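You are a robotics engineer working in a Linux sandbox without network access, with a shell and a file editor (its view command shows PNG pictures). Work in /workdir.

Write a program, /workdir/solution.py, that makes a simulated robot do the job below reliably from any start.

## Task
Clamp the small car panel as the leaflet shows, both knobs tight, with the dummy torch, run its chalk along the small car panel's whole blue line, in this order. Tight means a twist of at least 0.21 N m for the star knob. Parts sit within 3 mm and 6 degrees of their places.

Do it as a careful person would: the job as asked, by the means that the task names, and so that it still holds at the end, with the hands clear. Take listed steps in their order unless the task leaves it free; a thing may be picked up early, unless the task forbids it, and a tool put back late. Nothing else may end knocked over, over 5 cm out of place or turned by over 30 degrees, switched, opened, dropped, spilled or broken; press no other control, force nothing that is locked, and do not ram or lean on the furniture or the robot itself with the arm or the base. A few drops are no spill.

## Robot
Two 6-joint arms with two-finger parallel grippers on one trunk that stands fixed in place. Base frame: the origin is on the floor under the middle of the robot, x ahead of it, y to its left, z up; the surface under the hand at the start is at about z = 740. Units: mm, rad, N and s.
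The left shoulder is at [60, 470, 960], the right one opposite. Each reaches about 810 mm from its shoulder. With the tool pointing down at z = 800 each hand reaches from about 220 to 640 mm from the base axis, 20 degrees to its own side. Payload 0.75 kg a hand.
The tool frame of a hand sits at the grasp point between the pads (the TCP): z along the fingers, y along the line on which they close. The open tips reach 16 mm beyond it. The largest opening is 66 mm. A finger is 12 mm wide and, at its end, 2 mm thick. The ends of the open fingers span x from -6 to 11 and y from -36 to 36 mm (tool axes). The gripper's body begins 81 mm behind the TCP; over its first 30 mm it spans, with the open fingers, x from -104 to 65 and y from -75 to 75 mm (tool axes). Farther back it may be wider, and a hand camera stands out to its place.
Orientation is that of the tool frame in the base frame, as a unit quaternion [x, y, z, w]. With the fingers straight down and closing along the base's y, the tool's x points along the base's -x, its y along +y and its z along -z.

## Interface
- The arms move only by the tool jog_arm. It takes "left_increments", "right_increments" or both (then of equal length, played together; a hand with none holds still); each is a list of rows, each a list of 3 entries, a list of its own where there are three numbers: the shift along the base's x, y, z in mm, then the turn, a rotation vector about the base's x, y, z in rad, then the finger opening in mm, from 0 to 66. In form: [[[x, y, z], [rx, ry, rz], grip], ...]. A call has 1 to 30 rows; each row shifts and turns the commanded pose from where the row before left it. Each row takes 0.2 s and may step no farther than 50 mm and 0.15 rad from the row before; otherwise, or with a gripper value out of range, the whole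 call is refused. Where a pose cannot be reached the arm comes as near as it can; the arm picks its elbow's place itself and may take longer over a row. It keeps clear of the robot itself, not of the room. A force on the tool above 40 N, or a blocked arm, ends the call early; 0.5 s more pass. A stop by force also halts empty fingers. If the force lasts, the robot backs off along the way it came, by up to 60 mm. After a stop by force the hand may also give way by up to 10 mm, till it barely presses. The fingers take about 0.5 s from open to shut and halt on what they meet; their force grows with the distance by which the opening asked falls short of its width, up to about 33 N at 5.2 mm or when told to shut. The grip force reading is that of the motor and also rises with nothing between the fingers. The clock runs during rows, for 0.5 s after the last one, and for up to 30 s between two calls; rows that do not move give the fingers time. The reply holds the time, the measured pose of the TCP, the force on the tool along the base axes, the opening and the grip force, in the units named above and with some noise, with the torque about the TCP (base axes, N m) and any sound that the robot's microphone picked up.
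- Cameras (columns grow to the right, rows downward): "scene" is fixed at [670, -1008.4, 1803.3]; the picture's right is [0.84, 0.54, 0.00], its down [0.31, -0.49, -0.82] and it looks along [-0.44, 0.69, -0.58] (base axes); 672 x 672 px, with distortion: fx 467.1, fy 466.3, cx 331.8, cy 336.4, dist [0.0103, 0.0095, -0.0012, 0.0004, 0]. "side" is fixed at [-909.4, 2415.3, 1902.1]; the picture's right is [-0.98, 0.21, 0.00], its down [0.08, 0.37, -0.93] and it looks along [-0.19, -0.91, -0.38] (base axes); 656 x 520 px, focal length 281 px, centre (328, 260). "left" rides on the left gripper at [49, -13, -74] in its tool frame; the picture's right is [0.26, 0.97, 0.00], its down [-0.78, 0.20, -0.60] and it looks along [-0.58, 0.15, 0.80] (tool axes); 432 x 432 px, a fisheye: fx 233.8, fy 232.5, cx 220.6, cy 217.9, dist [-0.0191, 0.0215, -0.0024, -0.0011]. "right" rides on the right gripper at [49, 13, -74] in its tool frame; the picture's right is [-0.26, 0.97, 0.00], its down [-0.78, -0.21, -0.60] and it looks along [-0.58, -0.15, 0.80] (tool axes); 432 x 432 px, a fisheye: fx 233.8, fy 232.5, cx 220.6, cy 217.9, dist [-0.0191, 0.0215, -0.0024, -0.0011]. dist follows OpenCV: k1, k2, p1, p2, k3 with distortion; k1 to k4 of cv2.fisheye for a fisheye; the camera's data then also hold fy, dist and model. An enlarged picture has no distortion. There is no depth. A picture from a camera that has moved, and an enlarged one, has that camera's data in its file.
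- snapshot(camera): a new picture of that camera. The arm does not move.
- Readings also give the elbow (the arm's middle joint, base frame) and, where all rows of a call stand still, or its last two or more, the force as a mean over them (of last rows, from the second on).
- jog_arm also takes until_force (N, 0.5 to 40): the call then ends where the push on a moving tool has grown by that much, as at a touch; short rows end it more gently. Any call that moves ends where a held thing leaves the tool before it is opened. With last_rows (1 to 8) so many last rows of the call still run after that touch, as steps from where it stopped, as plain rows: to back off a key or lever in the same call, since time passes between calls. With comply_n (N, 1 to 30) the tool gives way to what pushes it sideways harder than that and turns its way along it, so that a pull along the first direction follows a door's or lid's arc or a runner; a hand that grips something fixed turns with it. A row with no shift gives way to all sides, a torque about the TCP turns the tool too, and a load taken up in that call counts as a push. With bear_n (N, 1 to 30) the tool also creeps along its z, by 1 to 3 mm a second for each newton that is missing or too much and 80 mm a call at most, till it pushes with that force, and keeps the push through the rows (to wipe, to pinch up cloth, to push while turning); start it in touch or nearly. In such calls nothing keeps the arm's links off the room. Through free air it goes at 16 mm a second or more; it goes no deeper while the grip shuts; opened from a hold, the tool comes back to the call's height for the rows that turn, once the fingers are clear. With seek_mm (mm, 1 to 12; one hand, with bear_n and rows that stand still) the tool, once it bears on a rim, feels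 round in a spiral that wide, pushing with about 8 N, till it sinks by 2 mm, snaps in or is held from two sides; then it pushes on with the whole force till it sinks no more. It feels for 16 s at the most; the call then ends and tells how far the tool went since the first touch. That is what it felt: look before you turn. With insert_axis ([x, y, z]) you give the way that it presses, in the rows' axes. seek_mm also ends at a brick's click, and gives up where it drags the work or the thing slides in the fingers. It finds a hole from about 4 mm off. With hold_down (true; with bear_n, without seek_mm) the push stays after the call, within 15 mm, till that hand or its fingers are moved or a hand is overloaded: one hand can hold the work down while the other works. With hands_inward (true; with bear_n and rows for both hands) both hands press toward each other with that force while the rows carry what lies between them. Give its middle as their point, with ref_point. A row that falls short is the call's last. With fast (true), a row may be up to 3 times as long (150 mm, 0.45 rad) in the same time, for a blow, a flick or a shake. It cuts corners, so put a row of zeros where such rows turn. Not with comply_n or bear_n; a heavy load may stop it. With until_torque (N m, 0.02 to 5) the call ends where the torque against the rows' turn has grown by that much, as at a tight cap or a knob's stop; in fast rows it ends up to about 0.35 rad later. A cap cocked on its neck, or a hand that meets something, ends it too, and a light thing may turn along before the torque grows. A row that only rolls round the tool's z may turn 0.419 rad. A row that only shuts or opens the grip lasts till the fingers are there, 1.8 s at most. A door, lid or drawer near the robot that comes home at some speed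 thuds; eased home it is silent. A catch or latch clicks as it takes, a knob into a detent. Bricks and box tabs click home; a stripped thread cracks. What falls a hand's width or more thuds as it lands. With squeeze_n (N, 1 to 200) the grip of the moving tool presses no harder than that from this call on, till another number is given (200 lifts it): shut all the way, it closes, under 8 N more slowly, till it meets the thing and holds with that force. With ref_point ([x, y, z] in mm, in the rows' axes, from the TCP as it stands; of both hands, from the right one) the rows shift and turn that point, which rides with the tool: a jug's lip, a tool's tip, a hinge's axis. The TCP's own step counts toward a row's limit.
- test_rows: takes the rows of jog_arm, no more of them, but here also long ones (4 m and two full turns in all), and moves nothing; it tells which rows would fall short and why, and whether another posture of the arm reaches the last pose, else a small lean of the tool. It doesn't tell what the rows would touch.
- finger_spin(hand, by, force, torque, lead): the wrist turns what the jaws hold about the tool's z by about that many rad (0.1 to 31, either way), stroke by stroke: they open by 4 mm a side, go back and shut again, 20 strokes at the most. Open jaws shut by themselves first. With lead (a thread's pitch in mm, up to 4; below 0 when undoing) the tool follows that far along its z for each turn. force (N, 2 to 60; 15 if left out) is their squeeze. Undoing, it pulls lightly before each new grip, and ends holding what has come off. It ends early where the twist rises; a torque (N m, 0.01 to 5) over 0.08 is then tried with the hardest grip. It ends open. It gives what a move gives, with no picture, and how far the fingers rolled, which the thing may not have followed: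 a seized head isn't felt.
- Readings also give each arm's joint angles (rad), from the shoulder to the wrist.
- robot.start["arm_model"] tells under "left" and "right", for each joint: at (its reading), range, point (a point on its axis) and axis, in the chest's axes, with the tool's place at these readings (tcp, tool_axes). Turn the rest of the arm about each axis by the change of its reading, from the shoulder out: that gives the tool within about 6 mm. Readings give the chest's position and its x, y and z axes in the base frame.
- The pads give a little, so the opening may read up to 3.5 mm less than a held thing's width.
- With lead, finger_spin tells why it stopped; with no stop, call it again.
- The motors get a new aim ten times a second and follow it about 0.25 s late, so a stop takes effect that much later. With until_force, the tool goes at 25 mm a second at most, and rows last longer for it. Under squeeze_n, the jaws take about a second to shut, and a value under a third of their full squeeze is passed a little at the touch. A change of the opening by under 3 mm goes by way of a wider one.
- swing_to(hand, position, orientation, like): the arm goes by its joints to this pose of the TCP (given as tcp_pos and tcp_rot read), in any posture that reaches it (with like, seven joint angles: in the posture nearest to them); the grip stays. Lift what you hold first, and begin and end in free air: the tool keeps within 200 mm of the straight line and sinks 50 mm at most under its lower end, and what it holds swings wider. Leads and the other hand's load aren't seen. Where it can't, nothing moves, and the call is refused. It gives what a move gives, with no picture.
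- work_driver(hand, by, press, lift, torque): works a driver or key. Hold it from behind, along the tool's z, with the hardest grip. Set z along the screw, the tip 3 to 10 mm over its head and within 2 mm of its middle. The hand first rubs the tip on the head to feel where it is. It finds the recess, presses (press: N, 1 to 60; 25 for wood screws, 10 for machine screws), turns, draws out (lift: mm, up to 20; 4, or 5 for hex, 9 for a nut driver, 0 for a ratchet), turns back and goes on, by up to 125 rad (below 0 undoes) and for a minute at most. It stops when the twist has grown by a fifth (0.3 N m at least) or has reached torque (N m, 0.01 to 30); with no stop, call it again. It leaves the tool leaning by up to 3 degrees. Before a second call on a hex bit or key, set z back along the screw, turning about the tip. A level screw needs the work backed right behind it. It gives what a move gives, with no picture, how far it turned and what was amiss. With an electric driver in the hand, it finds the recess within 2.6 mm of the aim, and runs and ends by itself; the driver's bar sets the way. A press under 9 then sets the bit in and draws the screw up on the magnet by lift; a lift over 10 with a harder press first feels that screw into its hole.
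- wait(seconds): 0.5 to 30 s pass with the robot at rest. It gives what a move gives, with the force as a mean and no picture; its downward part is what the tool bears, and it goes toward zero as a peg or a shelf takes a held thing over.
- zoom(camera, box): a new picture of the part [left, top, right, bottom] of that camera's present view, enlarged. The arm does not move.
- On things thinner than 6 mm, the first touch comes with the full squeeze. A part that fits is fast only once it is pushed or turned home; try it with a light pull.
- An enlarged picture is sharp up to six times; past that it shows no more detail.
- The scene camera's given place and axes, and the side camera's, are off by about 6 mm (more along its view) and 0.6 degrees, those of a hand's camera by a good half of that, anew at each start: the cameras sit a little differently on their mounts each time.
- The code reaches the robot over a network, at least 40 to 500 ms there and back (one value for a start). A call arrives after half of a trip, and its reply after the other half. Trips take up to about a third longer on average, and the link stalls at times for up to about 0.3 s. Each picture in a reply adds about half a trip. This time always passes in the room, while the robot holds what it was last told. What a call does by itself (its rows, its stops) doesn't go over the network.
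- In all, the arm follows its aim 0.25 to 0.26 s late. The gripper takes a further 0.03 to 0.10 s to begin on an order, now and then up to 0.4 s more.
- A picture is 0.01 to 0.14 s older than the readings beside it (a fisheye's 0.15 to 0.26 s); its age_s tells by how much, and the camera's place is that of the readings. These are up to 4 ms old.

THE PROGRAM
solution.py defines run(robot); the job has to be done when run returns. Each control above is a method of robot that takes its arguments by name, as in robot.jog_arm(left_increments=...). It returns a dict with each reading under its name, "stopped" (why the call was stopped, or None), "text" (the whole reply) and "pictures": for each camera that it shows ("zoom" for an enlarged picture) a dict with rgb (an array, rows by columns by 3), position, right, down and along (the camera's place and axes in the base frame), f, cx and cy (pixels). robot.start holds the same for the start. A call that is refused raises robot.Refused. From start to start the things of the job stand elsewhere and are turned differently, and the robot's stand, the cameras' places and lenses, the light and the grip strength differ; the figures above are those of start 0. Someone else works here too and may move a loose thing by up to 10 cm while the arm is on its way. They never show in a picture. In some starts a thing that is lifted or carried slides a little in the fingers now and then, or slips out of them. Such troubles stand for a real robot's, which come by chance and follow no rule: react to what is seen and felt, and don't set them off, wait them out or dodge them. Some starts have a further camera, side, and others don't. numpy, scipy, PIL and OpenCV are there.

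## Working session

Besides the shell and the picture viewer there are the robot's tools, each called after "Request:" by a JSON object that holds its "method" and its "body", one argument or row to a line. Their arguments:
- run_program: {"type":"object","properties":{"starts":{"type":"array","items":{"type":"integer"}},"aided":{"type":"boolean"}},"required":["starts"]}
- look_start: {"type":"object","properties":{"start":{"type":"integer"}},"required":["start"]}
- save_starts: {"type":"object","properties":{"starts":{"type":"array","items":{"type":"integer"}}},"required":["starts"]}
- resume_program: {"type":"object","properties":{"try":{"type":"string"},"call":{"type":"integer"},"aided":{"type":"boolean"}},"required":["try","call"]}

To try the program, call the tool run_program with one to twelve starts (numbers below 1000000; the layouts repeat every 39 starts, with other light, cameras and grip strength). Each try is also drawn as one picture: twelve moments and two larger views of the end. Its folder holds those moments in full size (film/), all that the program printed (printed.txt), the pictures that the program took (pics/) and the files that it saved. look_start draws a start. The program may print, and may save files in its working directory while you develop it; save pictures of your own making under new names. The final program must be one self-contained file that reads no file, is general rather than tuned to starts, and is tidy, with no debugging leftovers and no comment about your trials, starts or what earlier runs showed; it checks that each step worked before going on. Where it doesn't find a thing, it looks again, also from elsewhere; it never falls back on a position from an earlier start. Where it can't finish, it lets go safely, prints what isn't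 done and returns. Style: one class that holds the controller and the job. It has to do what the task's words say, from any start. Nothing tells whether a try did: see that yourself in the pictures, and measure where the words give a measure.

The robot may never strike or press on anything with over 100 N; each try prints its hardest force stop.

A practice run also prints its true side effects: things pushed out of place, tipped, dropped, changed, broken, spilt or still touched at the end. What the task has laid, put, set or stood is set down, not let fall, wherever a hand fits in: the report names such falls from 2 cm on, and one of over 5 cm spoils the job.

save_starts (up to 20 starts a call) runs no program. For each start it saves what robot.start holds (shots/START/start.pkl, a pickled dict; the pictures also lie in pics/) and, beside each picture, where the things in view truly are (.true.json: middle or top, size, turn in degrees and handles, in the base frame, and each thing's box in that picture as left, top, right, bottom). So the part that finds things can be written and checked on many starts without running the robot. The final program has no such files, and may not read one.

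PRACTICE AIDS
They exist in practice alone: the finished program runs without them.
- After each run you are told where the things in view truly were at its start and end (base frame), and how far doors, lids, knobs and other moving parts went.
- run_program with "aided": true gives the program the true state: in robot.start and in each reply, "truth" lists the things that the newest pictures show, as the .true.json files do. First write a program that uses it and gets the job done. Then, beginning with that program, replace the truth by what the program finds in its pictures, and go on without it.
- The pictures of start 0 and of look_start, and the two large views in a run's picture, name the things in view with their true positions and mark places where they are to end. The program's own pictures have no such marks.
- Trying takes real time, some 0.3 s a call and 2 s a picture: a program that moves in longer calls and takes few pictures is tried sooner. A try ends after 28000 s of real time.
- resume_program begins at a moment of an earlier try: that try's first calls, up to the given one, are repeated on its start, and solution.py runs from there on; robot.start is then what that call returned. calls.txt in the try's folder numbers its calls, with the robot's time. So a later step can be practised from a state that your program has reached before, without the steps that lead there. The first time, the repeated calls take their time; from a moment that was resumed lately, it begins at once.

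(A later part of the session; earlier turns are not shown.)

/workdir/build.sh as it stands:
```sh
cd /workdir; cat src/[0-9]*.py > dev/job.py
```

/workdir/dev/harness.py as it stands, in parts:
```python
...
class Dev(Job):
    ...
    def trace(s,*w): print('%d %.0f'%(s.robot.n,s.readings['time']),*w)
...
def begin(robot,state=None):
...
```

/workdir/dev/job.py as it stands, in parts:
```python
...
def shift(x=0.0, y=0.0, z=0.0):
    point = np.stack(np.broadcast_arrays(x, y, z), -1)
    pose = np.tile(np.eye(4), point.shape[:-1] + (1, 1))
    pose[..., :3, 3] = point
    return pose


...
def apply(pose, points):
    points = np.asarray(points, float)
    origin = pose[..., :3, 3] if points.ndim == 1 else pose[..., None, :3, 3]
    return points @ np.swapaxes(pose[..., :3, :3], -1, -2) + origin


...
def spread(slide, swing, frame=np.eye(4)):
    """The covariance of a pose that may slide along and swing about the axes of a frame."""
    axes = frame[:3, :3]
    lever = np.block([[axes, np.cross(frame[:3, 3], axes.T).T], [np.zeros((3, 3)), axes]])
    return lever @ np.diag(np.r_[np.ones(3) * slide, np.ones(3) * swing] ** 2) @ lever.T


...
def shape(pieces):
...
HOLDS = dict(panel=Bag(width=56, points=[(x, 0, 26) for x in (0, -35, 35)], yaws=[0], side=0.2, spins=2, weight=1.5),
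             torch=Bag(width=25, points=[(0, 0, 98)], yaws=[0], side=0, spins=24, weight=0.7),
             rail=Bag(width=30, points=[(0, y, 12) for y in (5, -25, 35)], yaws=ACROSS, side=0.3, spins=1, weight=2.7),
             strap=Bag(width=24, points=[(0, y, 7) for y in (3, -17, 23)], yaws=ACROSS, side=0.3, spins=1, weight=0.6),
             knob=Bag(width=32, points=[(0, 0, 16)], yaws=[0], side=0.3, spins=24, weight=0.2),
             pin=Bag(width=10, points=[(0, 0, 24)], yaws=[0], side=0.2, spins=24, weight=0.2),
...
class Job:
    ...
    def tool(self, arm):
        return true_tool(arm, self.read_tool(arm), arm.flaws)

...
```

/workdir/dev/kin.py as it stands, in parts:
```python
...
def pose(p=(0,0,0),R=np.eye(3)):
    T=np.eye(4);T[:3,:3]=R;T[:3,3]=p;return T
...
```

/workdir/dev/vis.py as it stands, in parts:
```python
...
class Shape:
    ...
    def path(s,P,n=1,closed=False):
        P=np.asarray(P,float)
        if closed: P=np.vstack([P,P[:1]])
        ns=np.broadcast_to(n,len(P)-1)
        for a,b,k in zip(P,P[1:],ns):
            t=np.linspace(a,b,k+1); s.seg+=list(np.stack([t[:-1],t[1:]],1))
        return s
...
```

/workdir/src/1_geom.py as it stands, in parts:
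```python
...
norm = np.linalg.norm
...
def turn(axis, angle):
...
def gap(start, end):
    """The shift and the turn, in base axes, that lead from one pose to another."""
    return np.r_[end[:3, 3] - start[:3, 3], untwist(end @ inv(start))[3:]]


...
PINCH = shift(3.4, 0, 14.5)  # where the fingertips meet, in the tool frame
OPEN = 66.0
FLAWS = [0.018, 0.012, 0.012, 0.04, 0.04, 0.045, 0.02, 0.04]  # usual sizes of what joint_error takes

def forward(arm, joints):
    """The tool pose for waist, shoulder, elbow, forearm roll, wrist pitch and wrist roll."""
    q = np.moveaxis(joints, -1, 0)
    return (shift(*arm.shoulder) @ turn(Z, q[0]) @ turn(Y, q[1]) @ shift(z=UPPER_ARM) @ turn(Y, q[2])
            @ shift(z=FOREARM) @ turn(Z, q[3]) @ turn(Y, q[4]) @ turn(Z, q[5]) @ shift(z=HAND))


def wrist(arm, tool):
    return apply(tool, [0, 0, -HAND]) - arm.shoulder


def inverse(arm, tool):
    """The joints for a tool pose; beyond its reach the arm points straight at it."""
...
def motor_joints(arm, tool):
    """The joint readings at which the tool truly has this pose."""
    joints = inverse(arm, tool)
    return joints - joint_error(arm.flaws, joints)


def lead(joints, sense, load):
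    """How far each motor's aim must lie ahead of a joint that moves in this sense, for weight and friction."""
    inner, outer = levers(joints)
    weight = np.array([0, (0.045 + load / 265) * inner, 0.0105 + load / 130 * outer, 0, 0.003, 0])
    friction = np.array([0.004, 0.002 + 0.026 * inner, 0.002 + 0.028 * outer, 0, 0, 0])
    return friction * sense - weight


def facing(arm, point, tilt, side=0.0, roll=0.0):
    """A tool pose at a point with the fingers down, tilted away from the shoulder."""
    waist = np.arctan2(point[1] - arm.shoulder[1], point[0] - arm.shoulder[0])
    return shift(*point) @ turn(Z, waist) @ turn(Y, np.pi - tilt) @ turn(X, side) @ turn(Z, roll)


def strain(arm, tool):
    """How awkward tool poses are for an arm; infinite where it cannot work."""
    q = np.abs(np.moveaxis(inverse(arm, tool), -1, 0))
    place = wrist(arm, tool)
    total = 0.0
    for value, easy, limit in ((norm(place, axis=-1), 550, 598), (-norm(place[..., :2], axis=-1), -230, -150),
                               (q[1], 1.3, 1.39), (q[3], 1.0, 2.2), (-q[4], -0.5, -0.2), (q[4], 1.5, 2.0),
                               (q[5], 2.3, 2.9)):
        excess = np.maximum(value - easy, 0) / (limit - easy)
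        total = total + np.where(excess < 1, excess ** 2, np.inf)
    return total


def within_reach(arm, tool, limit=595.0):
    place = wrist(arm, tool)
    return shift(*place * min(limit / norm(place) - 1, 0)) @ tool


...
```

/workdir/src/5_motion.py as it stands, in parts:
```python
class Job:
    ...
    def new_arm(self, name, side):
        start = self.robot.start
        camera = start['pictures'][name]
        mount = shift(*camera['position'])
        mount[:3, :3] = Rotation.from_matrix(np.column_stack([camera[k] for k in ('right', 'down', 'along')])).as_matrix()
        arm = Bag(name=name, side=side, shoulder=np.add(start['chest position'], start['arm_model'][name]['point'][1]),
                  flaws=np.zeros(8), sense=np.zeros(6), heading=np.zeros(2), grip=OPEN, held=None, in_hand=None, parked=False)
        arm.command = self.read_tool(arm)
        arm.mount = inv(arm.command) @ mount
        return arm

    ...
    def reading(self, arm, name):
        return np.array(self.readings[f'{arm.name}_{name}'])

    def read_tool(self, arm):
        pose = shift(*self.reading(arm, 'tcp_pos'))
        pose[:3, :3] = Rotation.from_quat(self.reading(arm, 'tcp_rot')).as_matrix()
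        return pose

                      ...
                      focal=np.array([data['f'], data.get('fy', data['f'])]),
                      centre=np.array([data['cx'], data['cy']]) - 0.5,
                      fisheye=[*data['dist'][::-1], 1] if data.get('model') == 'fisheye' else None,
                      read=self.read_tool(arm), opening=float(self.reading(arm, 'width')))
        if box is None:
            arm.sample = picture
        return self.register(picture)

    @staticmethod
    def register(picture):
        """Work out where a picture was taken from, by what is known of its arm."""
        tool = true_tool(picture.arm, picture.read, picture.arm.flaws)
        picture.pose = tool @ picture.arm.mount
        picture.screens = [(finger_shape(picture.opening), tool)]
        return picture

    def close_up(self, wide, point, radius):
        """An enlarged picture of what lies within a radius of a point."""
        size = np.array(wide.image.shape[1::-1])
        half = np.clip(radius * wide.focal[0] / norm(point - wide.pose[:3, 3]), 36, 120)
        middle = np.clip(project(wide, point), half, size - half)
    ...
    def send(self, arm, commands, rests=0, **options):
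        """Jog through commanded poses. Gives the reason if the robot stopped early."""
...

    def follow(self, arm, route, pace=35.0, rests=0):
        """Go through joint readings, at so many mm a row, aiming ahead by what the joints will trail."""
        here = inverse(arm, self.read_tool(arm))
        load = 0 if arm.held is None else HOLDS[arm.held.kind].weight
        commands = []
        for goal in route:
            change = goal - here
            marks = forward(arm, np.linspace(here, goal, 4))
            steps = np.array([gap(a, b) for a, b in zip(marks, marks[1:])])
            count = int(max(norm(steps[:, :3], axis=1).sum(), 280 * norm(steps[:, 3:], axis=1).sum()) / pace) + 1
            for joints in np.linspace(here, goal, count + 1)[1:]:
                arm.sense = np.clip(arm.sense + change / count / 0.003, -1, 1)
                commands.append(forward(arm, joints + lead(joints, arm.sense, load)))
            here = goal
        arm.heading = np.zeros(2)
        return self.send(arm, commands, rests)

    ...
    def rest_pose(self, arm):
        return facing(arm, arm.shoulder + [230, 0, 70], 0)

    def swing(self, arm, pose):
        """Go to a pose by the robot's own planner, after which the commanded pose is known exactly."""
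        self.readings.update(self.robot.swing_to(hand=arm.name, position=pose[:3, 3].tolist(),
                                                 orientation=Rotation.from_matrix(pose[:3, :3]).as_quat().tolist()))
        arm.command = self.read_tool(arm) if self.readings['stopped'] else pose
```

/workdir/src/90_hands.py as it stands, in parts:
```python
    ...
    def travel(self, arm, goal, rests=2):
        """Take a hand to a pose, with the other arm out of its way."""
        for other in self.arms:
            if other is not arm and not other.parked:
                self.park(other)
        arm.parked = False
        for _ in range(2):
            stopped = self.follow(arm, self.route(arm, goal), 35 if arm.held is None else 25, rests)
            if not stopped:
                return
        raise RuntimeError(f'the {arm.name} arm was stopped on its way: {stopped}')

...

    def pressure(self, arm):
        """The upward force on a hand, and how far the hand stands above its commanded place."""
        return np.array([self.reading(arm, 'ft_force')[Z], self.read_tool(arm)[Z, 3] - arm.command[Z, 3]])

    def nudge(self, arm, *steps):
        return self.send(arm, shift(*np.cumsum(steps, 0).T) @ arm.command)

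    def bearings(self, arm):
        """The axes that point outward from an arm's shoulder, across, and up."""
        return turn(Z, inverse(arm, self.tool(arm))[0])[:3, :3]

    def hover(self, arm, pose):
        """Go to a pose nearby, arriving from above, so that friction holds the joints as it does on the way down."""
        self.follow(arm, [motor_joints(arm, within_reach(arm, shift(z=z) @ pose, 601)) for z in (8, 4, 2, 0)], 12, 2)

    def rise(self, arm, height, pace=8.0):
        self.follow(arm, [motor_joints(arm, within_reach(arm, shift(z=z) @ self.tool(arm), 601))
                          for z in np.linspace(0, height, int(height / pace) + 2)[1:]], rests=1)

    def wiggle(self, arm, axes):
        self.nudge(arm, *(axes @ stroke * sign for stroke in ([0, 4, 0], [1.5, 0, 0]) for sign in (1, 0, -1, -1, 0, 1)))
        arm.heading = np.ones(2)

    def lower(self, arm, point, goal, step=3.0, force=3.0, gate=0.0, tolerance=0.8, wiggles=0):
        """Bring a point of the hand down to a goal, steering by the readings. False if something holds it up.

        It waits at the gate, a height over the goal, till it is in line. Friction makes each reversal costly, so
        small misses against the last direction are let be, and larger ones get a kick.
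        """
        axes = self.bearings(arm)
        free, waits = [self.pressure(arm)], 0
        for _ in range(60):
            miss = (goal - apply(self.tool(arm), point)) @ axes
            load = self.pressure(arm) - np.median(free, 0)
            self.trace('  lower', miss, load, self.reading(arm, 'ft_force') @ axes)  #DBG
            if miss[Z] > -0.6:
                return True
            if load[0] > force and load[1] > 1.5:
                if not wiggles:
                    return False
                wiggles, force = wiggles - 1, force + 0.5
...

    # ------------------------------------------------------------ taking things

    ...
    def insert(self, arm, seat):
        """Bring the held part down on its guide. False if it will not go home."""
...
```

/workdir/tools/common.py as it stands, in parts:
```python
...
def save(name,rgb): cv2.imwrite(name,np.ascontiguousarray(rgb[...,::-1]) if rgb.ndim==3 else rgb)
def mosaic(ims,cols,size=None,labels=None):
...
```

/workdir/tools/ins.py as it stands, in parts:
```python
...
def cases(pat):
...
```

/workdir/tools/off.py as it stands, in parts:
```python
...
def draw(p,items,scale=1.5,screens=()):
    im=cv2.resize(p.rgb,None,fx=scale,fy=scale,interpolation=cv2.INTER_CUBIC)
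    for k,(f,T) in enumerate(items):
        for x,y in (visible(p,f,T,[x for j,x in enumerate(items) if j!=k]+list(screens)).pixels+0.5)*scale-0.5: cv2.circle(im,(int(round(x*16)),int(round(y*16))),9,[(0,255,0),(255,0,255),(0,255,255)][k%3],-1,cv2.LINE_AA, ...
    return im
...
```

```bash
cd /workdir && cat > tools/ins2.py <<'E'
from ins import *
ims=[]
for c in cases('020_start0'):
    if c.n not in (77,217): continue
    P=c.first['pictures']; arm=P[0].arm; tool=P[0].pose@inv(arm.mount); f=SEATS[c.kind]
    h=apply(inv(c.jig0)@tool@arm.in_hand,[0,f.hole,0]); mouth=np.array([np.sign(h[0])*f.place[0],f.place[1]+f.hole,f.entry])
    scr=[(SHAPES[c.kind],tool@arm.in_hand)]+[(SHAPES[t.kind],c.jig0@t.seat) for t in c.first['things'] if t.seat is not None]
    s=fit(P,SHAPES['jig'],c.jig0,spread(3,0.012,shift(*mouth)),np.geomspace(4,0.3,6),scr)
    L=np.block([[np.eye(3),-np.cross(mouth,np.eye(3)).T],[np.zeros((3,3)),np.eye(3)]])
    print(np.sqrt(np.diag(L@s.doubt@L.T))*[1,1,1,1e3,1e3,1e3])
    ims+=[draw(p,[(SHAPES['jig'],s.pose)],640/p.rgb.shape[0],scr) for p in P]
save('tmp/a.png',mosaic(ims,2))
E
python3 tools/ins2.py
```

```text
[0.09 0.15 0.15 2.27 1.13 0.87]
[0.09 0.24 0.55 5.62 5.48 1.54]
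```

View /workdir/tmp/a.png

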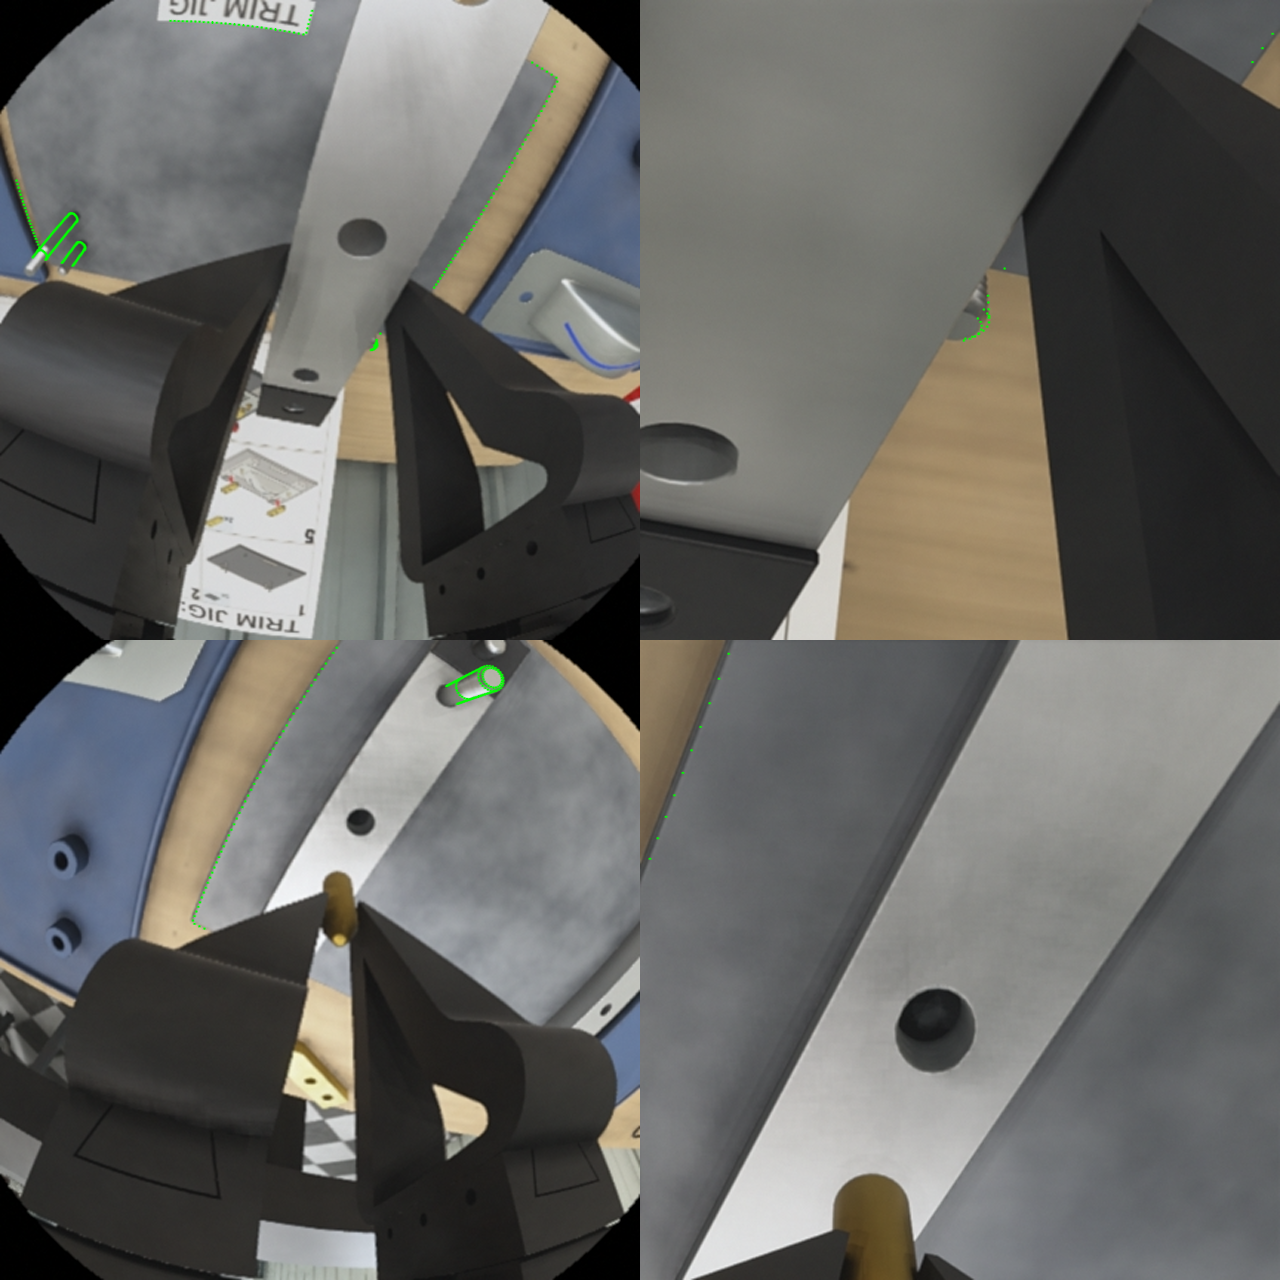

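```bash
cd /workdir && cat > tmp/e.py <<'E'
import sys; sys.path.insert(0,'tools'); from ed import sub
s=open('src/90_hands.py').read()
a=s.index('    def pressure('); b=s.index('    # ------------------------------------------------------------ taking things')
s=s[:a]+'''    def pressure(self, arm):
        """The upward force on a hand, and how far the hand stands above its commanded place."""
        return np.array([self.reading(arm, 'ft_force')[Z], self.read_tool(arm)[Z, 3] - arm.command[Z, 3]])

    def hover(self, arm, pose, point, tolerance):
        """Go to a pose nearby till a point of the hand is in line.

        Each correction backs the motors off and comes in again, so that friction holds the joints as on the way down.
        """
        aim = within_reach(arm, pose, REACH)
        if norm(gap(self.tool(arm), aim) * [1, 1, 1, 200, 200, 200]) > 8:
            self.follow(arm, [motor_joints(arm, shift(z=3) @ aim)], 15)
        sense = np.sign(motor_joints(arm, shift(z=-14) @ aim) - motor_joints(arm, aim))
        sense[0] = 1
        for gain in (1, 0.8, 0.6, 0.6, 0):
            joints = motor_joints(arm, within_reach(arm, shift(*arm.bias) @ aim, REACH + 2))
            self.send(arm, [forward(arm, joints + lead(joints, share * sense, self.load(arm)))
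                            for share in (-1.6, -1.6, 0, 0.65, 1)])
            arm.sense = sense
            miss = apply(pose, point) - apply(self.tool(arm), point)
            self.trace('  hover', miss @ self.bearings(arm), arm.bias @ self.bearings(arm), gap(self.tool(arm), pose)[3:] * 57)  #DBG
            if norm(miss * [1, 1, 0.15]) < tolerance:
                return
            arm.bias = np.clip(arm.bias + gain * miss, -9, 9)

    def bearings(self, arm):  #DBG
        return turn(Z, inverse(arm, self.tool(arm))[0])[:3, :3]  #DBG

    def rise(self, arm, height, pace=8.0):
        self.follow(arm, [motor_joints(arm, within_reach(arm, shift(z=z) @ self.tool(arm), REACH + 2))
                          for z in np.linspace(0, height, int(height / pace) + 2)[1:]], rests=1)

    def lower(self, arm, point, height, step=3.0, force=3.0):
        """Bring a point of the hand straight down to a height. False if something holds it up."""
        free, start = [self.pressure(arm)], apply(self.tool(arm), point)
        for _ in range(int((start[Z] - height) / step) + 6):
            rest = apply(self.tool(arm), point)[Z] - height
            load = self.pressure(arm) - np.median(free, 0)
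            self.trace('  lower', (np.r_[start[:2], height] - apply(self.tool(arm), point)) @ self.bearings(arm), load, self.reading(arm, 'ft_force') @ self.bearings(arm))  #DBG
            if load[0] > force and load[1] > 1.5:
                return False
            if rest < 0.7:
                return True
            if load[0] < 1.5:
                free.append(self.pressure(arm))
            if self.send(arm, [shift(z=-min(step, rest)) @ arm.command]):
                break
        return False

'''+s[b:]
open('src/90_hands.py','w').write(s)
sub('src/5_motion.py',"heading=np.zeros(2), grip=OPEN, held=None, in_hand=None, parked=False)","bias=np.zeros(3), grip=OPEN, held=None, in_hand=None,\n                  parked=False)",
"        load = 0 if arm.held is None else HOLDS[arm.held.kind].weight\n","",
"arm.sense, load)","arm.sense, self.load(arm))",
"        arm.heading = np.zeros(2)\n","",
"    def follow(","""    @staticmethod
    def load(arm):
        return 0 if arm.held is None else HOLDS[arm.held.kind].weight

    def follow(""")
sub('src/1_geom.py',"OPEN = 66.0\n","OPEN, REACH = 66.0, 598.0\n","550, 598)","550, REACH)")
sub('src/90_hands.py',"        arm.parked = False\n","        arm.parked, arm.bias = False, np.zeros(3)\n")
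E
python3 tmp/e.py && sh build.sh && cat > solution.py <<'E'
import sys; sys.path.insert(0,'/workdir/dev')
from harness import *
from scipy.optimize import brentq
def run(robot):
    j=begin(robot); arm=j.arms[0]; rng=np.random.default_rng(0)
    for a in j.arms[::-1]: j.swing(a,j.rest_pose(a))
    P=PINCH[:3,3]; u=np.array([.68,-.733,0])
    for z,tilt in ((795,0.5),(850,0.15)):
      for R in (470,550,572,584,591,597):
        f=lambda r: facing(arm,[60,470,z]+u*r,tilt)
        base=f(brentq(lambda r:norm(wrist(arm,f(r)))-R,200,900)); print('R',R,base[:3,3]); arm.bias=np.zeros(3)
        j.follow(arm,[inverse(arm,within_reach(arm,shift(z=zz)@base)) for zz in ((90,25) if R==470 else (25,))])
        j.hover(arm,base,P,0.6); j.lower(arm,P,apply(base,P)[2]-14,step=5); j.rise(arm,25,15)
E
```

```text
(no output)
```

Request:
{"method": "run_program", "body": {
  "starts": [0,39]
}}

```text
start 0: the program ran to its end; ended at 168 s after 126 calls; force stops 0; side effects: none; picture: runs/022_start0/film.png
truly, at the start (base frame, mm): trim jig middle [505.0, -5.0, 777.0], turned -94.0 degrees; jig rail middle [409.0, 393.0, 756.0], turned -90.0 degrees; locating pin middle [411.0, 263.0, 763.0], turned 70.0 degrees; jig rail middle [408.0, 318.0, 756.0], turned -90.0 degrees; locating pin middle [335.0, 198.0, 763.0], turned -71.0 degrees; small car panel middle [556.0, 322.0, 771.0], turned -90.0 degrees; jig strap middle [396.0, -266.0, 751.0], turned 17.0 degrees; jig strap middle [315.0, 37.0, 746.0], turned 146.0 degrees; thrust collar middle [313.0, -321.0, 744.0], turned 66.0 degrees; thrust collar middle [511.0, -417.0, 744.0], turned -10.0 degrees; star knob middle [519.0, -294.0, 756.0], turned -26.0 degrees; star knob middle [582.0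, -387.0, 752.0], turned 77.0 degrees; dummy torch middle [581.0, -318.0, 810.0], turned -90.0 degrees; blue clamp tray middle [497.0, -277.0, 772.0], turned -90.0 degrees; blue panel tray middle [456.0, 322.0, 749.0], turned -90.0 degrees
truly, at the end (base frame, mm): trim jig middle [505.0, -5.0, 777.0], turned -94.0 degrees; jig rail middle [409.0, 393.0, 756.0], turned -90.0 degrees; locating pin middle [411.0, 263.0, 763.0], turned 70.0 degrees; jig rail middle [408.0, 318.0, 756.0], turned -90.0 degrees; locating pin middle [335.0, 198.0, 763.0], turned -71.0 degrees; small car panel middle [556.0, 322.0, 771.0], turned -90.0 degrees; jig strap middle [396.0, -266.0, 751.0], turned 17.0 degrees; jig strap middle [315.0, 37.0, 746.0], turned 146.0 degrees; thrust collar middle [313.0, -321.0, 744.0], turned 66.0 degrees; thrust collar middle [511.0, -417.0, 744.0], turned -10.0 degrees; star knob middle [519.0, -294.0, 756.0], turned -26.0 degrees; star knob middle [582.0, -387.0, 752.0], turned 77.0 degrees; dummy torch middle [581.0, -318.0, 810.0], turned -90.0 degrees; jig leaflet middle [758.0, -100.0, 873.0], turned -86.0 degrees; blue panel tray middle [456.0, 322.0, 749.0], turned -90.0 degrees; blue clamp tray middle [497.0, -277.0, 772.0], turned -90.0 degrees

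start 39: the program ran to its end; ended at 184 s after 123 calls; force stops 0; side effects: none; picture: runs/022_start39/film.png
truly, at the start (base frame, mm): trim jig middle [505.0, -5.0, 777.0], turned -94.0 degrees; jig rail middle [409.0, 392.0, 756.0], turned -90.0 degrees; locating pin middle [411.0, 262.0, 763.0], turned 70.0 degrees; jig rail middle [408.0, 317.0, 756.0], turned -90.0 degrees; locating pin middle [335.0, 198.0, 763.0], turned -71.0 degrees; small car panel middle [556.0, 322.0, 771.0], turned -90.0 degrees; jig strap middle [396.0, -266.0, 751.0], turned 17.0 degrees; jig strap middle [315.0, 37.0, 746.0], turned 146.0 degrees; thrust collar middle [313.0, -321.0, 744.0], turned 66.0 degrees; thrust collar middle [511.0, -417.0, 744.0], turned -10.0 degrees; star knob middle [519.0, -295.0, 756.0], turned -26.0 degrees; star knob middle [581.0, -388.0, 752.0], turned 77.0 degrees; dummy torch middle [581.0, -318.0, 810.0], turned -90.0 degrees; blue clamp tray middle [497.0, -278.0, 772.0], turned -90.0 degrees; blue panel tray middle [456.0, 322.0, 749.0], turned -90.0 degrees; black hose middle [408.0, -645.0, 744.0]
truly, at the end (base frame, mm): trim jig middle [505.0, -5.0, 777.0], turned -94.0 degrees; jig rail middle [409.0, 392.0, 756.0], turned -90.0 degrees; locating pin middle [411.0, 262.0, 763.0], turned 70.0 degrees; jig rail middle [408.0, 317.0, 756.0], turned -90.0 degrees; locating pin middle [335.0, 198.0, 763.0], turned -71.0 degrees; small car panel middle [556.0, 322.0, 771.0], turned -90.0 degrees; jig strap middle [396.0, -266.0, 751.0], turned 17.0 degrees; jig strap middle [315.0, 37.0, 746.0], turned 146.0 degrees; thrust collar middle [313.0, -321.0, 744.0], turned 66.0 degrees; thrust collar middle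 [511.0, -417.0, 744.0], turned -10.0 degrees; star knob middle [519.0, -295.0, 756.0], turned -26.0 degrees; star knob middle [581.0, -388.0, 752.0], turned 77.0 degrees; dummy torch middle [581.0, -318.0, 810.0], turned -90.0 degrees; jig leaflet middle [758.0, -101.0, 873.0], turned -86.0 degrees; blue panel tray middle [456.0, 322.0, 749.0], turned -90.0 degrees; blue clamp tray middle [497.0, -278.0, 772.0], turned -90.0 degrees
```

```bash
cd /workdir; cat > tools/hv.py <<'E'
import sys,re,glob
for d in sorted(glob.glob(f'/workdir/runs/{sys.argv[1]}_*')):
    o='';last=''
    for l in list(open(d+'/log.txt'))+['R end']:
        v=[' '.join(x.split()) for x in re.findall(r'\[([^\]]*)\]',l)]
        if l[0]=='R': print(o,'DOWN',last); o=l[:5]
        elif 'hover' in l: o+=' ['+v[0]+']'; 
        elif 'lower' in l: last=v[0]+' | '+v[1]
        else: print(l.strip())
E
python3 tools/hv.py 022
```

```text
 DOWN 
R 470 [1.6 0.9 2.7] [-0.7 -0.6 -1.] [0.9 0.1 -1.1] [-0.4 -0.2 -0.7] DOWN 1.3 -0.3 0.4 | -0.9 -1.9
R 550 [3.1 -0.5 4.3] [-1.4 1.7 -1.9] [-0.3 -1.8 1.] [-0.1 0. -1.9] DOWN 0.1 -0.5 -0.3 | 1. -0.6
R 572 [2.2 -0.9 2.2] [-0.4 1.4 0.2] [-1. 1.5 -0.3] [0.2 0.3 0.1] DOWN 0.4 -1.2 0.1 | 0.2 -0.5
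R 584 [3. 0.3 2.9] [1.3 0.2 2.1] [-2.9 -0.8 -3.1] [-1.2 -1.2 -1.6] [-0.6 1.5 -0.7] DOWN 0.4 -0.7 0.4 | 0.1 -1.3
R 591 [2.9 0.3 1.4] [-1.4 -0.3 1.7] [2.2 -0.1 9.1] [0.5 0. 0.2] DOWN 1.1 -0.6 0.2 | 1.4 0.4
R 597 [4. 1.6 7.5] [-3.9 -1.9 -13.8] [1.5 -1.4 9.5] [-1. 0.4 -1.4] [2.2 0.1 6.1] DOWN -5. -0.5 -8.8 | 3.6 18.4
R 470 [1.1 -0.1 -0.1] [-0.1 0. 1.5] DOWN -0. -0.4 0.6 | -0.1 -0.2
R 550 [0.3 -0.6 3.] [-0.2 -0.3 -2.9] DOWN 1. -0.1 -0.2 | -1.1 -0.7
R 572 [1.7 1.5 3.1] [-1.4 -1.2 -0.1] [1.2 0.2 -2.1] [0.5 -0.4 0.4] [0.7 -0.6 2.9] DOWN -0.6 0.1 -0.2 | 0.1 2.4
R 584 [1.6 0.2 1.9] [1.8 -0.8 4.] [-1.1 -1.2 -1.1] [-1.5 0.6 -2.9] [0.2 0.8 0.1] DOWN 0.6 -0.4 -0.1 | 0.6 0.6
R 591 [2.2 -1.3 2.1] [-1. 0.7 0.4] [0.7 0.9 1.4] [1.8 1. 3.4] [-1.5 0.8 -4.3] DOWN -0.4 -0.4 -0.3 | -1.2 0.3
R 597 [3.6 1.3 5.9] [-1.7 -0.9 -3.2] [-1.5 -0.9 0.2] [0.9 -1. 1.7] [0.4 1. 1.1] DOWN 2.1 0.2 -0.5 | -0.2 -4.
 DOWN 
R 470 [0.7 0.6 1.5] [0.1 0.7 -0.2] [-0.1 -0.5 -0.3] DOWN 0.4 -0.7 -0.1 | -0.5 -0.8
R 550 [2.3 -0.1 1.9] [0.2 -0.3 -0.6] DOWN 1.4 -0.2 -0.3 | -0.1 -1.6
R 572 [2.1 0.2 1.7] [-0.5 1.3 0.6] [1.9 -0. 4.2] [-1.2 0. -3.1] [-1.1 -0.4 -0.7] DOWN 3.1 -0.5 0.9 | 1.1 -1.4
R 584 [0.6 0.4 2.8] [-0.1 0.1 0.3] DOWN 2.4 -0.6 1.2 | 2.1 -0.6
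R 591 [3.7 -0.1 8.1] [-1. 0.2 -3.3] [0.1 -0.8 1.4] [-0.2 0.8 -1.3] [-0.7 0.1 -0.3] DOWN 0.4 -0.3 -0.3 | -0.6 0.3
R 597 [2.6 0.6 5.2] [0.5 -0.4 -4.6] [-3.2 0.2 -8.] [1.4 -0.2 4.3] [-0.2 0.2 1.6] DOWN -3.8 -0.7 -18.2 | 3.3 15.7
R 470 [-0.2 1. 1.2] [0.9 -1. -0.8] [0.3 -0.6 -0.2] [0.9 -0.2 2.4] [-0.2 -0. -1.2] DOWN 0.1 -0.1 -0.5 | -1.2 0.4
R 550 [0.6 1.5 0.4] [0.6 0.9 1.5] [1.5 -1.2 1.5] [-0.7 -0.9 -1.3] [0.1 -0.7 -0.3] DOWN -0.5 -0.3 -0.1 | 1.1 0.2
R 572 [3.8 0.8 4.6] [-2.2 0.1 -0.9] [0.1 0.2 -1.3] DOWN -0.4 -0.2 0.7 | 0.2 -0.3
R 584 [4.5 0.7 4.5] [-1.8 -0.1 -1.6] [-0.1 0.1 0.9] DOWN -0.6 -0. 0.1 | -0.2 0.6
R 591 [2.2 2.7 5.1] [1.4 0.1 0.6] [-1.8 -2.7 -2.4] [0.8 -2. 1.4] [-1.5 0.7 -3.9] DOWN 1.4 -0.2 0.7 | -1. -3.6
R 597 [3.9 -0.4 7.] [2.4 -0.5 2.3] [1.6 0.6 -3.1] [1.9 1. -0.9] [0.2 1.2 0.1] DOWN 0.8 -0.1 1.6 | 0.3 -4.
```

```bash
cd /workdir && cat > solution.py <<'E'
import sys; sys.path.insert(0,'/workdir/dev')
from harness import *
def run(robot):
    j=begin(robot); arm=j.arms[0]
    for a in j.arms[::-1]: j.swing(a,j.rest_pose(a))
    base=facing(arm,(500,60,860),0.3); print(norm(wrist(arm,base)))
    j.follow(arm,[inverse(arm,shift(z=zz)@base) for zz in (60,0)]); ax=j.bearings(arm)
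    q=inverse(arm,base)
    def rd(): return np.r_[(j.read_tool(arm)[:3,3]-base[:3,3])@ax,(np.delete(j.reading(arm,'joint angles'),2)-inverse(arm,arm.command))*1000]
    def tab(n,rows):
        print(n)
        for c in np.array(rows).T: print('   ',' '.join('%5.1f'%x for x in c))
    for name,shares,w in (('full',(-1.6,-1.6,0,.65,1),0),('slow',(-1.6,-1.6,0,.4,.55,.7,.85,1),0),('wrist',(-1.6,-1.6,0,.65,1),0.012)):
        R=[]
        for k in range(8):
            j.send(arm,[forward(arm,q+lead(q,s,0)+(s-1)*w*np.array([0,0,0,1,-1,1])) for s in shares]); R.append(rd())
        tab(name,R)
    R=[]
    for k in range(24): j.send(arm,[shift(*ax@[0,.3,0])@arm.command]); R.append(rd())
    tab('tang .3',R); R=[]
    for k in range(24): j.send(arm,[shift(*ax@[-.1,0,-.4])@arm.command]); R.append(rd())
    tab('down .4',R); R=[]
    for k in range(16): j.send(arm,[forward(arm,inverse(arm,arm.command)+[0,0,0,0,-.002,0])]); R.append(rd())
    tab('wrist 2mrad',R)
E
```

```text
(no output)
```

Request:
{"method": "run_program", "body": {
  "starts": [39]
}}

```text
start 39: the program ran to its end; ended at 125 s after 91 calls; force stops 0; side effects: none; picture: runs/023_start39/film.png
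truly, at the start (base frame, mm): trim jig middle [505.0, -5.0, 777.0], turned -94.0 degrees; jig rail middle [409.0, 392.0, 756.0], turned -90.0 degrees; locating pin middle [411.0, 262.0, 763.0], turned 70.0 degrees; jig rail middle [408.0, 317.0, 756.0], turned -90.0 degrees; locating pin middle [335.0, 198.0, 763.0], turned -71.0 degrees; small car panel middle [556.0, 322.0, 771.0], turned -90.0 degrees; jig strap middle [396.0, -266.0, 751.0], turned 17.0 degrees; jig strap middle [315.0, 37.0, 746.0], turned 146.0 degrees; thrust collar middle [313.0, -321.0, 744.0], turned 66.0 degrees; thrust collar middle [511.0, -417.0, 744.0], turned -10.0 degrees; star knob middle [519.0, -295.0, 756.0], turned -26.0 degrees; star knob middle [581.0, -388.0, 752.0], turned 77.0 degrees; dummy torch middle [581.0, -318.0, 810.0], turned -90.0 degrees; blue clamp tray middle [497.0, -278.0, 772.0], turned -90.0 degrees; blue panel tray middle [456.0, 322.0, 749.0], turned -90.0 degrees; black hose middle [408.0, -645.0, 744.0]
truly, at the end (base frame, mm): trim jig middle [505.0, -5.0, 777.0], turned -94.0 degrees; jig rail middle [409.0, 392.0, 756.0], turned -90.0 degrees; locating pin middle [411.0, 262.0, 763.0], turned 70.0 degrees; jig rail middle [408.0, 317.0, 756.0], turned -90.0 degrees; locating pin middle [335.0, 198.0, 763.0], turned -71.0 degrees; small car panel middle [556.0, 322.0, 771.0], turned -90.0 degrees; jig strap middle [396.0, -266.0, 751.0], turned 17.0 degrees; jig strap middle [315.0, 37.0, 746.0], turned 146.0 degrees; thrust collar middle [313.0, -321.0, 744.0], turned 66.0 degrees; thrust collar middle [511.0, -417.0, 744.0], turned -10.0 degrees; star knob middle [519.0, -295.0, 756.0], turned -26.0 degrees; star knob middle [581.0, -388.0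, 752.0], turned 77.0 degrees; dummy torch middle [581.0, -318.0, 810.0], turned -90.0 degrees; blue panel tray middle [456.0, 322.0, 749.0], turned -90.0 degrees; jig leaflet middle [758.0, -101.0, 873.0], turned -86.0 degrees; black hose middle [408.0, -645.0, 744.0]
```

```bash
cd /workdir; cat runs/023*/log.txt
```

```text
549.9771152118698
full
     -2.4  -0.6  -0.7  -0.7  -0.0  -0.2  -1.4  -0.2
     -1.1  -0.7  -0.5  -0.5  -0.8  -0.9  -1.3  -1.1
     -4.2  -2.2  -2.6  -1.8  -2.3  -2.3  -2.9  -3.2
    1498.1 1496.1 1496.1 1496.1 1496.1 1496.1 1500.1 1498.1
    -183.9 -185.9 -187.9 -185.9 -182.9 -185.9 -187.9 -180.9
    204.7 200.7 206.7 200.7 195.7 200.7 207.7 195.7
      2.0  -0.0  -0.0   2.0   2.0   2.0  -2.0  -0.0
      3.3   0.3  -5.7   1.3   1.3  -1.7  -5.7   1.3
      0.0  -2.0   2.0  -2.0   0.0  -2.0   2.0   0.0
slow
     -2.7  -3.3  -1.4  -4.5  -2.2  -3.3  -3.3  -2.8
     -1.1  -1.0  -0.7  -0.1  -0.9  -0.3  -0.1  -0.1
     -4.9  -4.7  -3.4  -5.9  -3.2  -5.3  -5.2  -3.3
    1498.1 1496.1 1496.1 1496.1 1496.1 1495.1 1495.1 1495.1
    -185.9 -183.9 -185.9 -183.9 -187.9 -185.9 -183.9 -187.9
    209.7 204.7 204.7 207.7 207.7 211.7 204.7 206.7
      2.0   2.0   2.0  -2.0   7.0   5.0   5.0   5.0
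     -3.7   7.3  -1.7   8.3   0.3  -1.7   7.3   3.3
      0.0  -2.0  -3.0  -2.0  -7.0  -5.0  -5.0  -5.0
wrist
     -1.1  -1.4  -1.8  -1.2  -1.4  -1.1  -1.9  -2.6
     -0.5  -1.3  -0.1  -1.2  -1.2  -0.2   0.4   0.0
     -1.8  -1.0  -1.0  -1.8  -2.9  -0.7  -2.6  -1.9
    1495.1 1495.1 1496.1 1496.1 1496.1 1493.1 1493.1 1495.1
    -183.9 -187.9 -189.9 -189.9 -182.9 -190.9 -190.9 -192.9
    193.7 199.7 204.7 206.7 195.7 207.7 211.7 211.7
      7.0  14.0   2.0   9.0   7.0  10.0   5.0   3.0
     10.3   7.3   3.3  -3.7   8.3  -5.7  -6.7  -3.7
     -3.0  -5.0   5.0   0.0   2.0  -7.0  -5.0   0.0
tang .3
     -3.7  -3.8  -3.7  -4.0  -4.4  -4.4  -4.3  -4.1  -4.1  -4.0  -3.9  -3.9  -3.9  -4.0  -3.9  -3.9  -3.8  -3.8  -3.7  -3.8  -3.7  -3.6  -3.6  -3.2
      0.2   0.3   0.3   0.9   1.1   1.6   1.9   2.0   2.0   2.7   3.0   3.2   3.2   3.4   3.4   3.6   5.4   5.5   5.6   5.6   5.7   5.8   5.9   6.7
     -3.9  -4.0  -4.1  -6.1  -7.1  -6.7  -6.7  -6.7  -6.7  -6.8  -6.8  -6.9  -6.9  -7.0  -7.0  -7.0  -6.9  -6.9  -6.9  -6.9  -6.9  -6.9  -7.0  -7.2
    1494.6 1494.0 1493.5 1490.9 1490.3 1489.8 1487.2 1486.7 1486.1 1484.6 1484.0 1483.5 1482.9 1482.4 1481.8 1479.3 1476.7 1476.2 1473.6 1473.0 1472.5 1471.9 1471.4 1469.8
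    -189.9 -189.9 -189.9 -185.9 -184.0 -184.0 -184.0 -183.0 -183.0 -183.0 -183.1 -183.1 -183.1 -183.1 -183.1 -181.2 -181.2 -181.2 -181.2 -181.2 -181.3 -181.3 -181.3 -181.3
    211.7 211.7 211.7 211.8 211.8 209.8 207.9 207.9 207.9 207.9 208.0 208.0 207.0 207.1 207.1 207.2 207.2 207.2 205.3 205.3 205.4 205.4 205.5 205.5
      3.2   3.4   3.6   3.8   4.0   6.2   6.4   6.6   6.8   7.0   7.2   7.4   7.6   7.8   8.0   8.2  10.4  10.6  10.8  11.0  11.2  11.4  11.7  11.9
      1.3   1.3   1.3   1.3   1.3   5.3   5.3   5.2   5.2   5.2   5.2   5.2   5.2   5.1   5.1   5.1   5.1   5.1   5.0   7.0   7.0   7.0   6.9   4.9
     -0.6  -1.3  -1.9  -4.5  -6.2  -6.8  -9.5 -10.1 -10.7 -13.4 -14.0 -14.6 -15.3 -15.9 -16.6 -19.2 -22.8 -23.5 -24.1 -24.7 -25.4 -26.0 -26.6 -29.3
down .4
     -3.3  -3.3  -3.0  -3.1  -3.0  -3.0  -2.5  -2.5  -2.0  -2.2  -4.1  -4.2  -3.9  -3.9  -4.1  -4.9  -4.9  -5.0  -4.6  -4.7  -5.1  -5.2  -5.7  -5.8
      6.8   6.9   7.0   7.1   7.4   7.5   7.5   7.6   7.6   7.6   7.7   7.8   7.9   8.0   8.2   7.8   7.9   7.9   8.1   8.1   8.2   8.3   8.4   8.5
     -7.4  -7.5  -7.5  -7.6  -7.7  -7.8  -7.8  -8.0  -8.0  -8.3 -11.8 -11.9 -12.0 -12.3 -12.8 -14.1 -14.2 -14.4 -14.4 -14.6 -15.4 -15.6 -16.7 -16.8
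    1469.8 1469.8 1469.8 1469.8 1469.8 1469.8 1467.8 1467.8 1467.8 1467.8 1467.8 1467.8 1467.8 1467.8 1467.8 1467.8 1467.8 1467.8 1467.8 1465.7 1465.7 1465.7 1465.7 1465.7
    -181.4 -181.4 -179.4 -179.5 -179.5 -179.6 -179.6 -179.7 -179.7 -179.8 -177.8 -177.9 -177.9 -178.0 -178.1 -178.1 -178.2 -178.3 -178.3 -178.4 -178.5 -178.6 -178.7 -178.7
    204.2 202.9 201.6 200.3 198.9 197.6 196.3 195.1 195.8 194.5 203.2 201.9 200.6 201.4 202.1 203.8 202.6 203.3 202.1 200.8 201.6 201.3 204.1 202.8
     11.9  11.9  11.9  11.9  11.9  11.9  11.9  13.9  13.9  13.9  13.9  13.9  13.9  13.9  13.9  13.9  14.0  14.0  14.0  14.0  14.0  14.0  14.0  14.0
      6.3   7.6   7.0   8.3   9.7  11.0   9.4   8.7   8.0   9.4   3.7   5.1   4.4   5.7   6.1   3.4   4.7   6.0   4.4   5.7   5.0   6.3   5.7   7.0
    -29.3 -31.3 -31.3 -31.3 -31.3 -31.4 -31.4 -31.4 -31.4 -31.4 -31.4 -31.4 -31.4 -31.5 -31.5 -31.5 -31.5 -31.5 -31.5 -31.5 -31.5 -31.6 -31.6 -32.6
wrist 2mrad
     -5.8  -5.8  -3.5  -3.6  -4.1  -4.1  -1.8  -2.7  -2.8  -2.9  -3.3  -1.8  -2.0  -2.0  -1.1  -1.2
      8.5   8.5   8.5   8.5   8.5   8.6   8.8   8.9   8.9   8.9   9.0   9.1   9.2   9.1   9.2   9.2
    -16.9 -17.0 -16.5 -16.7 -16.9 -16.9 -16.2 -17.7 -17.8 -17.9 -18.1 -18.2 -18.3 -18.3 -18.5 -18.5
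    1465.7 1465.7 1465.7 1465.7 1465.7 1465.7 1465.7 1465.7 1465.7 1465.7 1465.7 1465.7 1465.7 1465.7 1465.7 1465.7
    -178.7 -178.7 -178.7 -178.7 -178.7 -178.7 -178.7 -177.7 -178.7 -178.7 -178.7 -177.7 -178.7 -178.7 -177.7 -178.7
    202.8 202.8 202.8 202.8 204.8 204.8 202.8 207.8 207.8 209.8 209.8 209.8 211.8 209.8 212.8 212.8
     14.0  14.0  14.0  14.0  14.0  14.0  14.0  14.0  14.0  14.0  14.0  12.0  12.0  12.0  12.0  12.0
      9.0  11.0  -1.0   1.0   5.0   7.0  -2.0  -3.0  -1.0   1.0   5.0  -2.0  -0.0   2.0  -5.0  -3.0
    -32.6 -32.6 -31.6 -31.6 -32.6 -32.6 -31.6 -31.6 -31.6 -31.6 -31.6 -31.6 -31.6 -31.6 -31.6 -31.6
```

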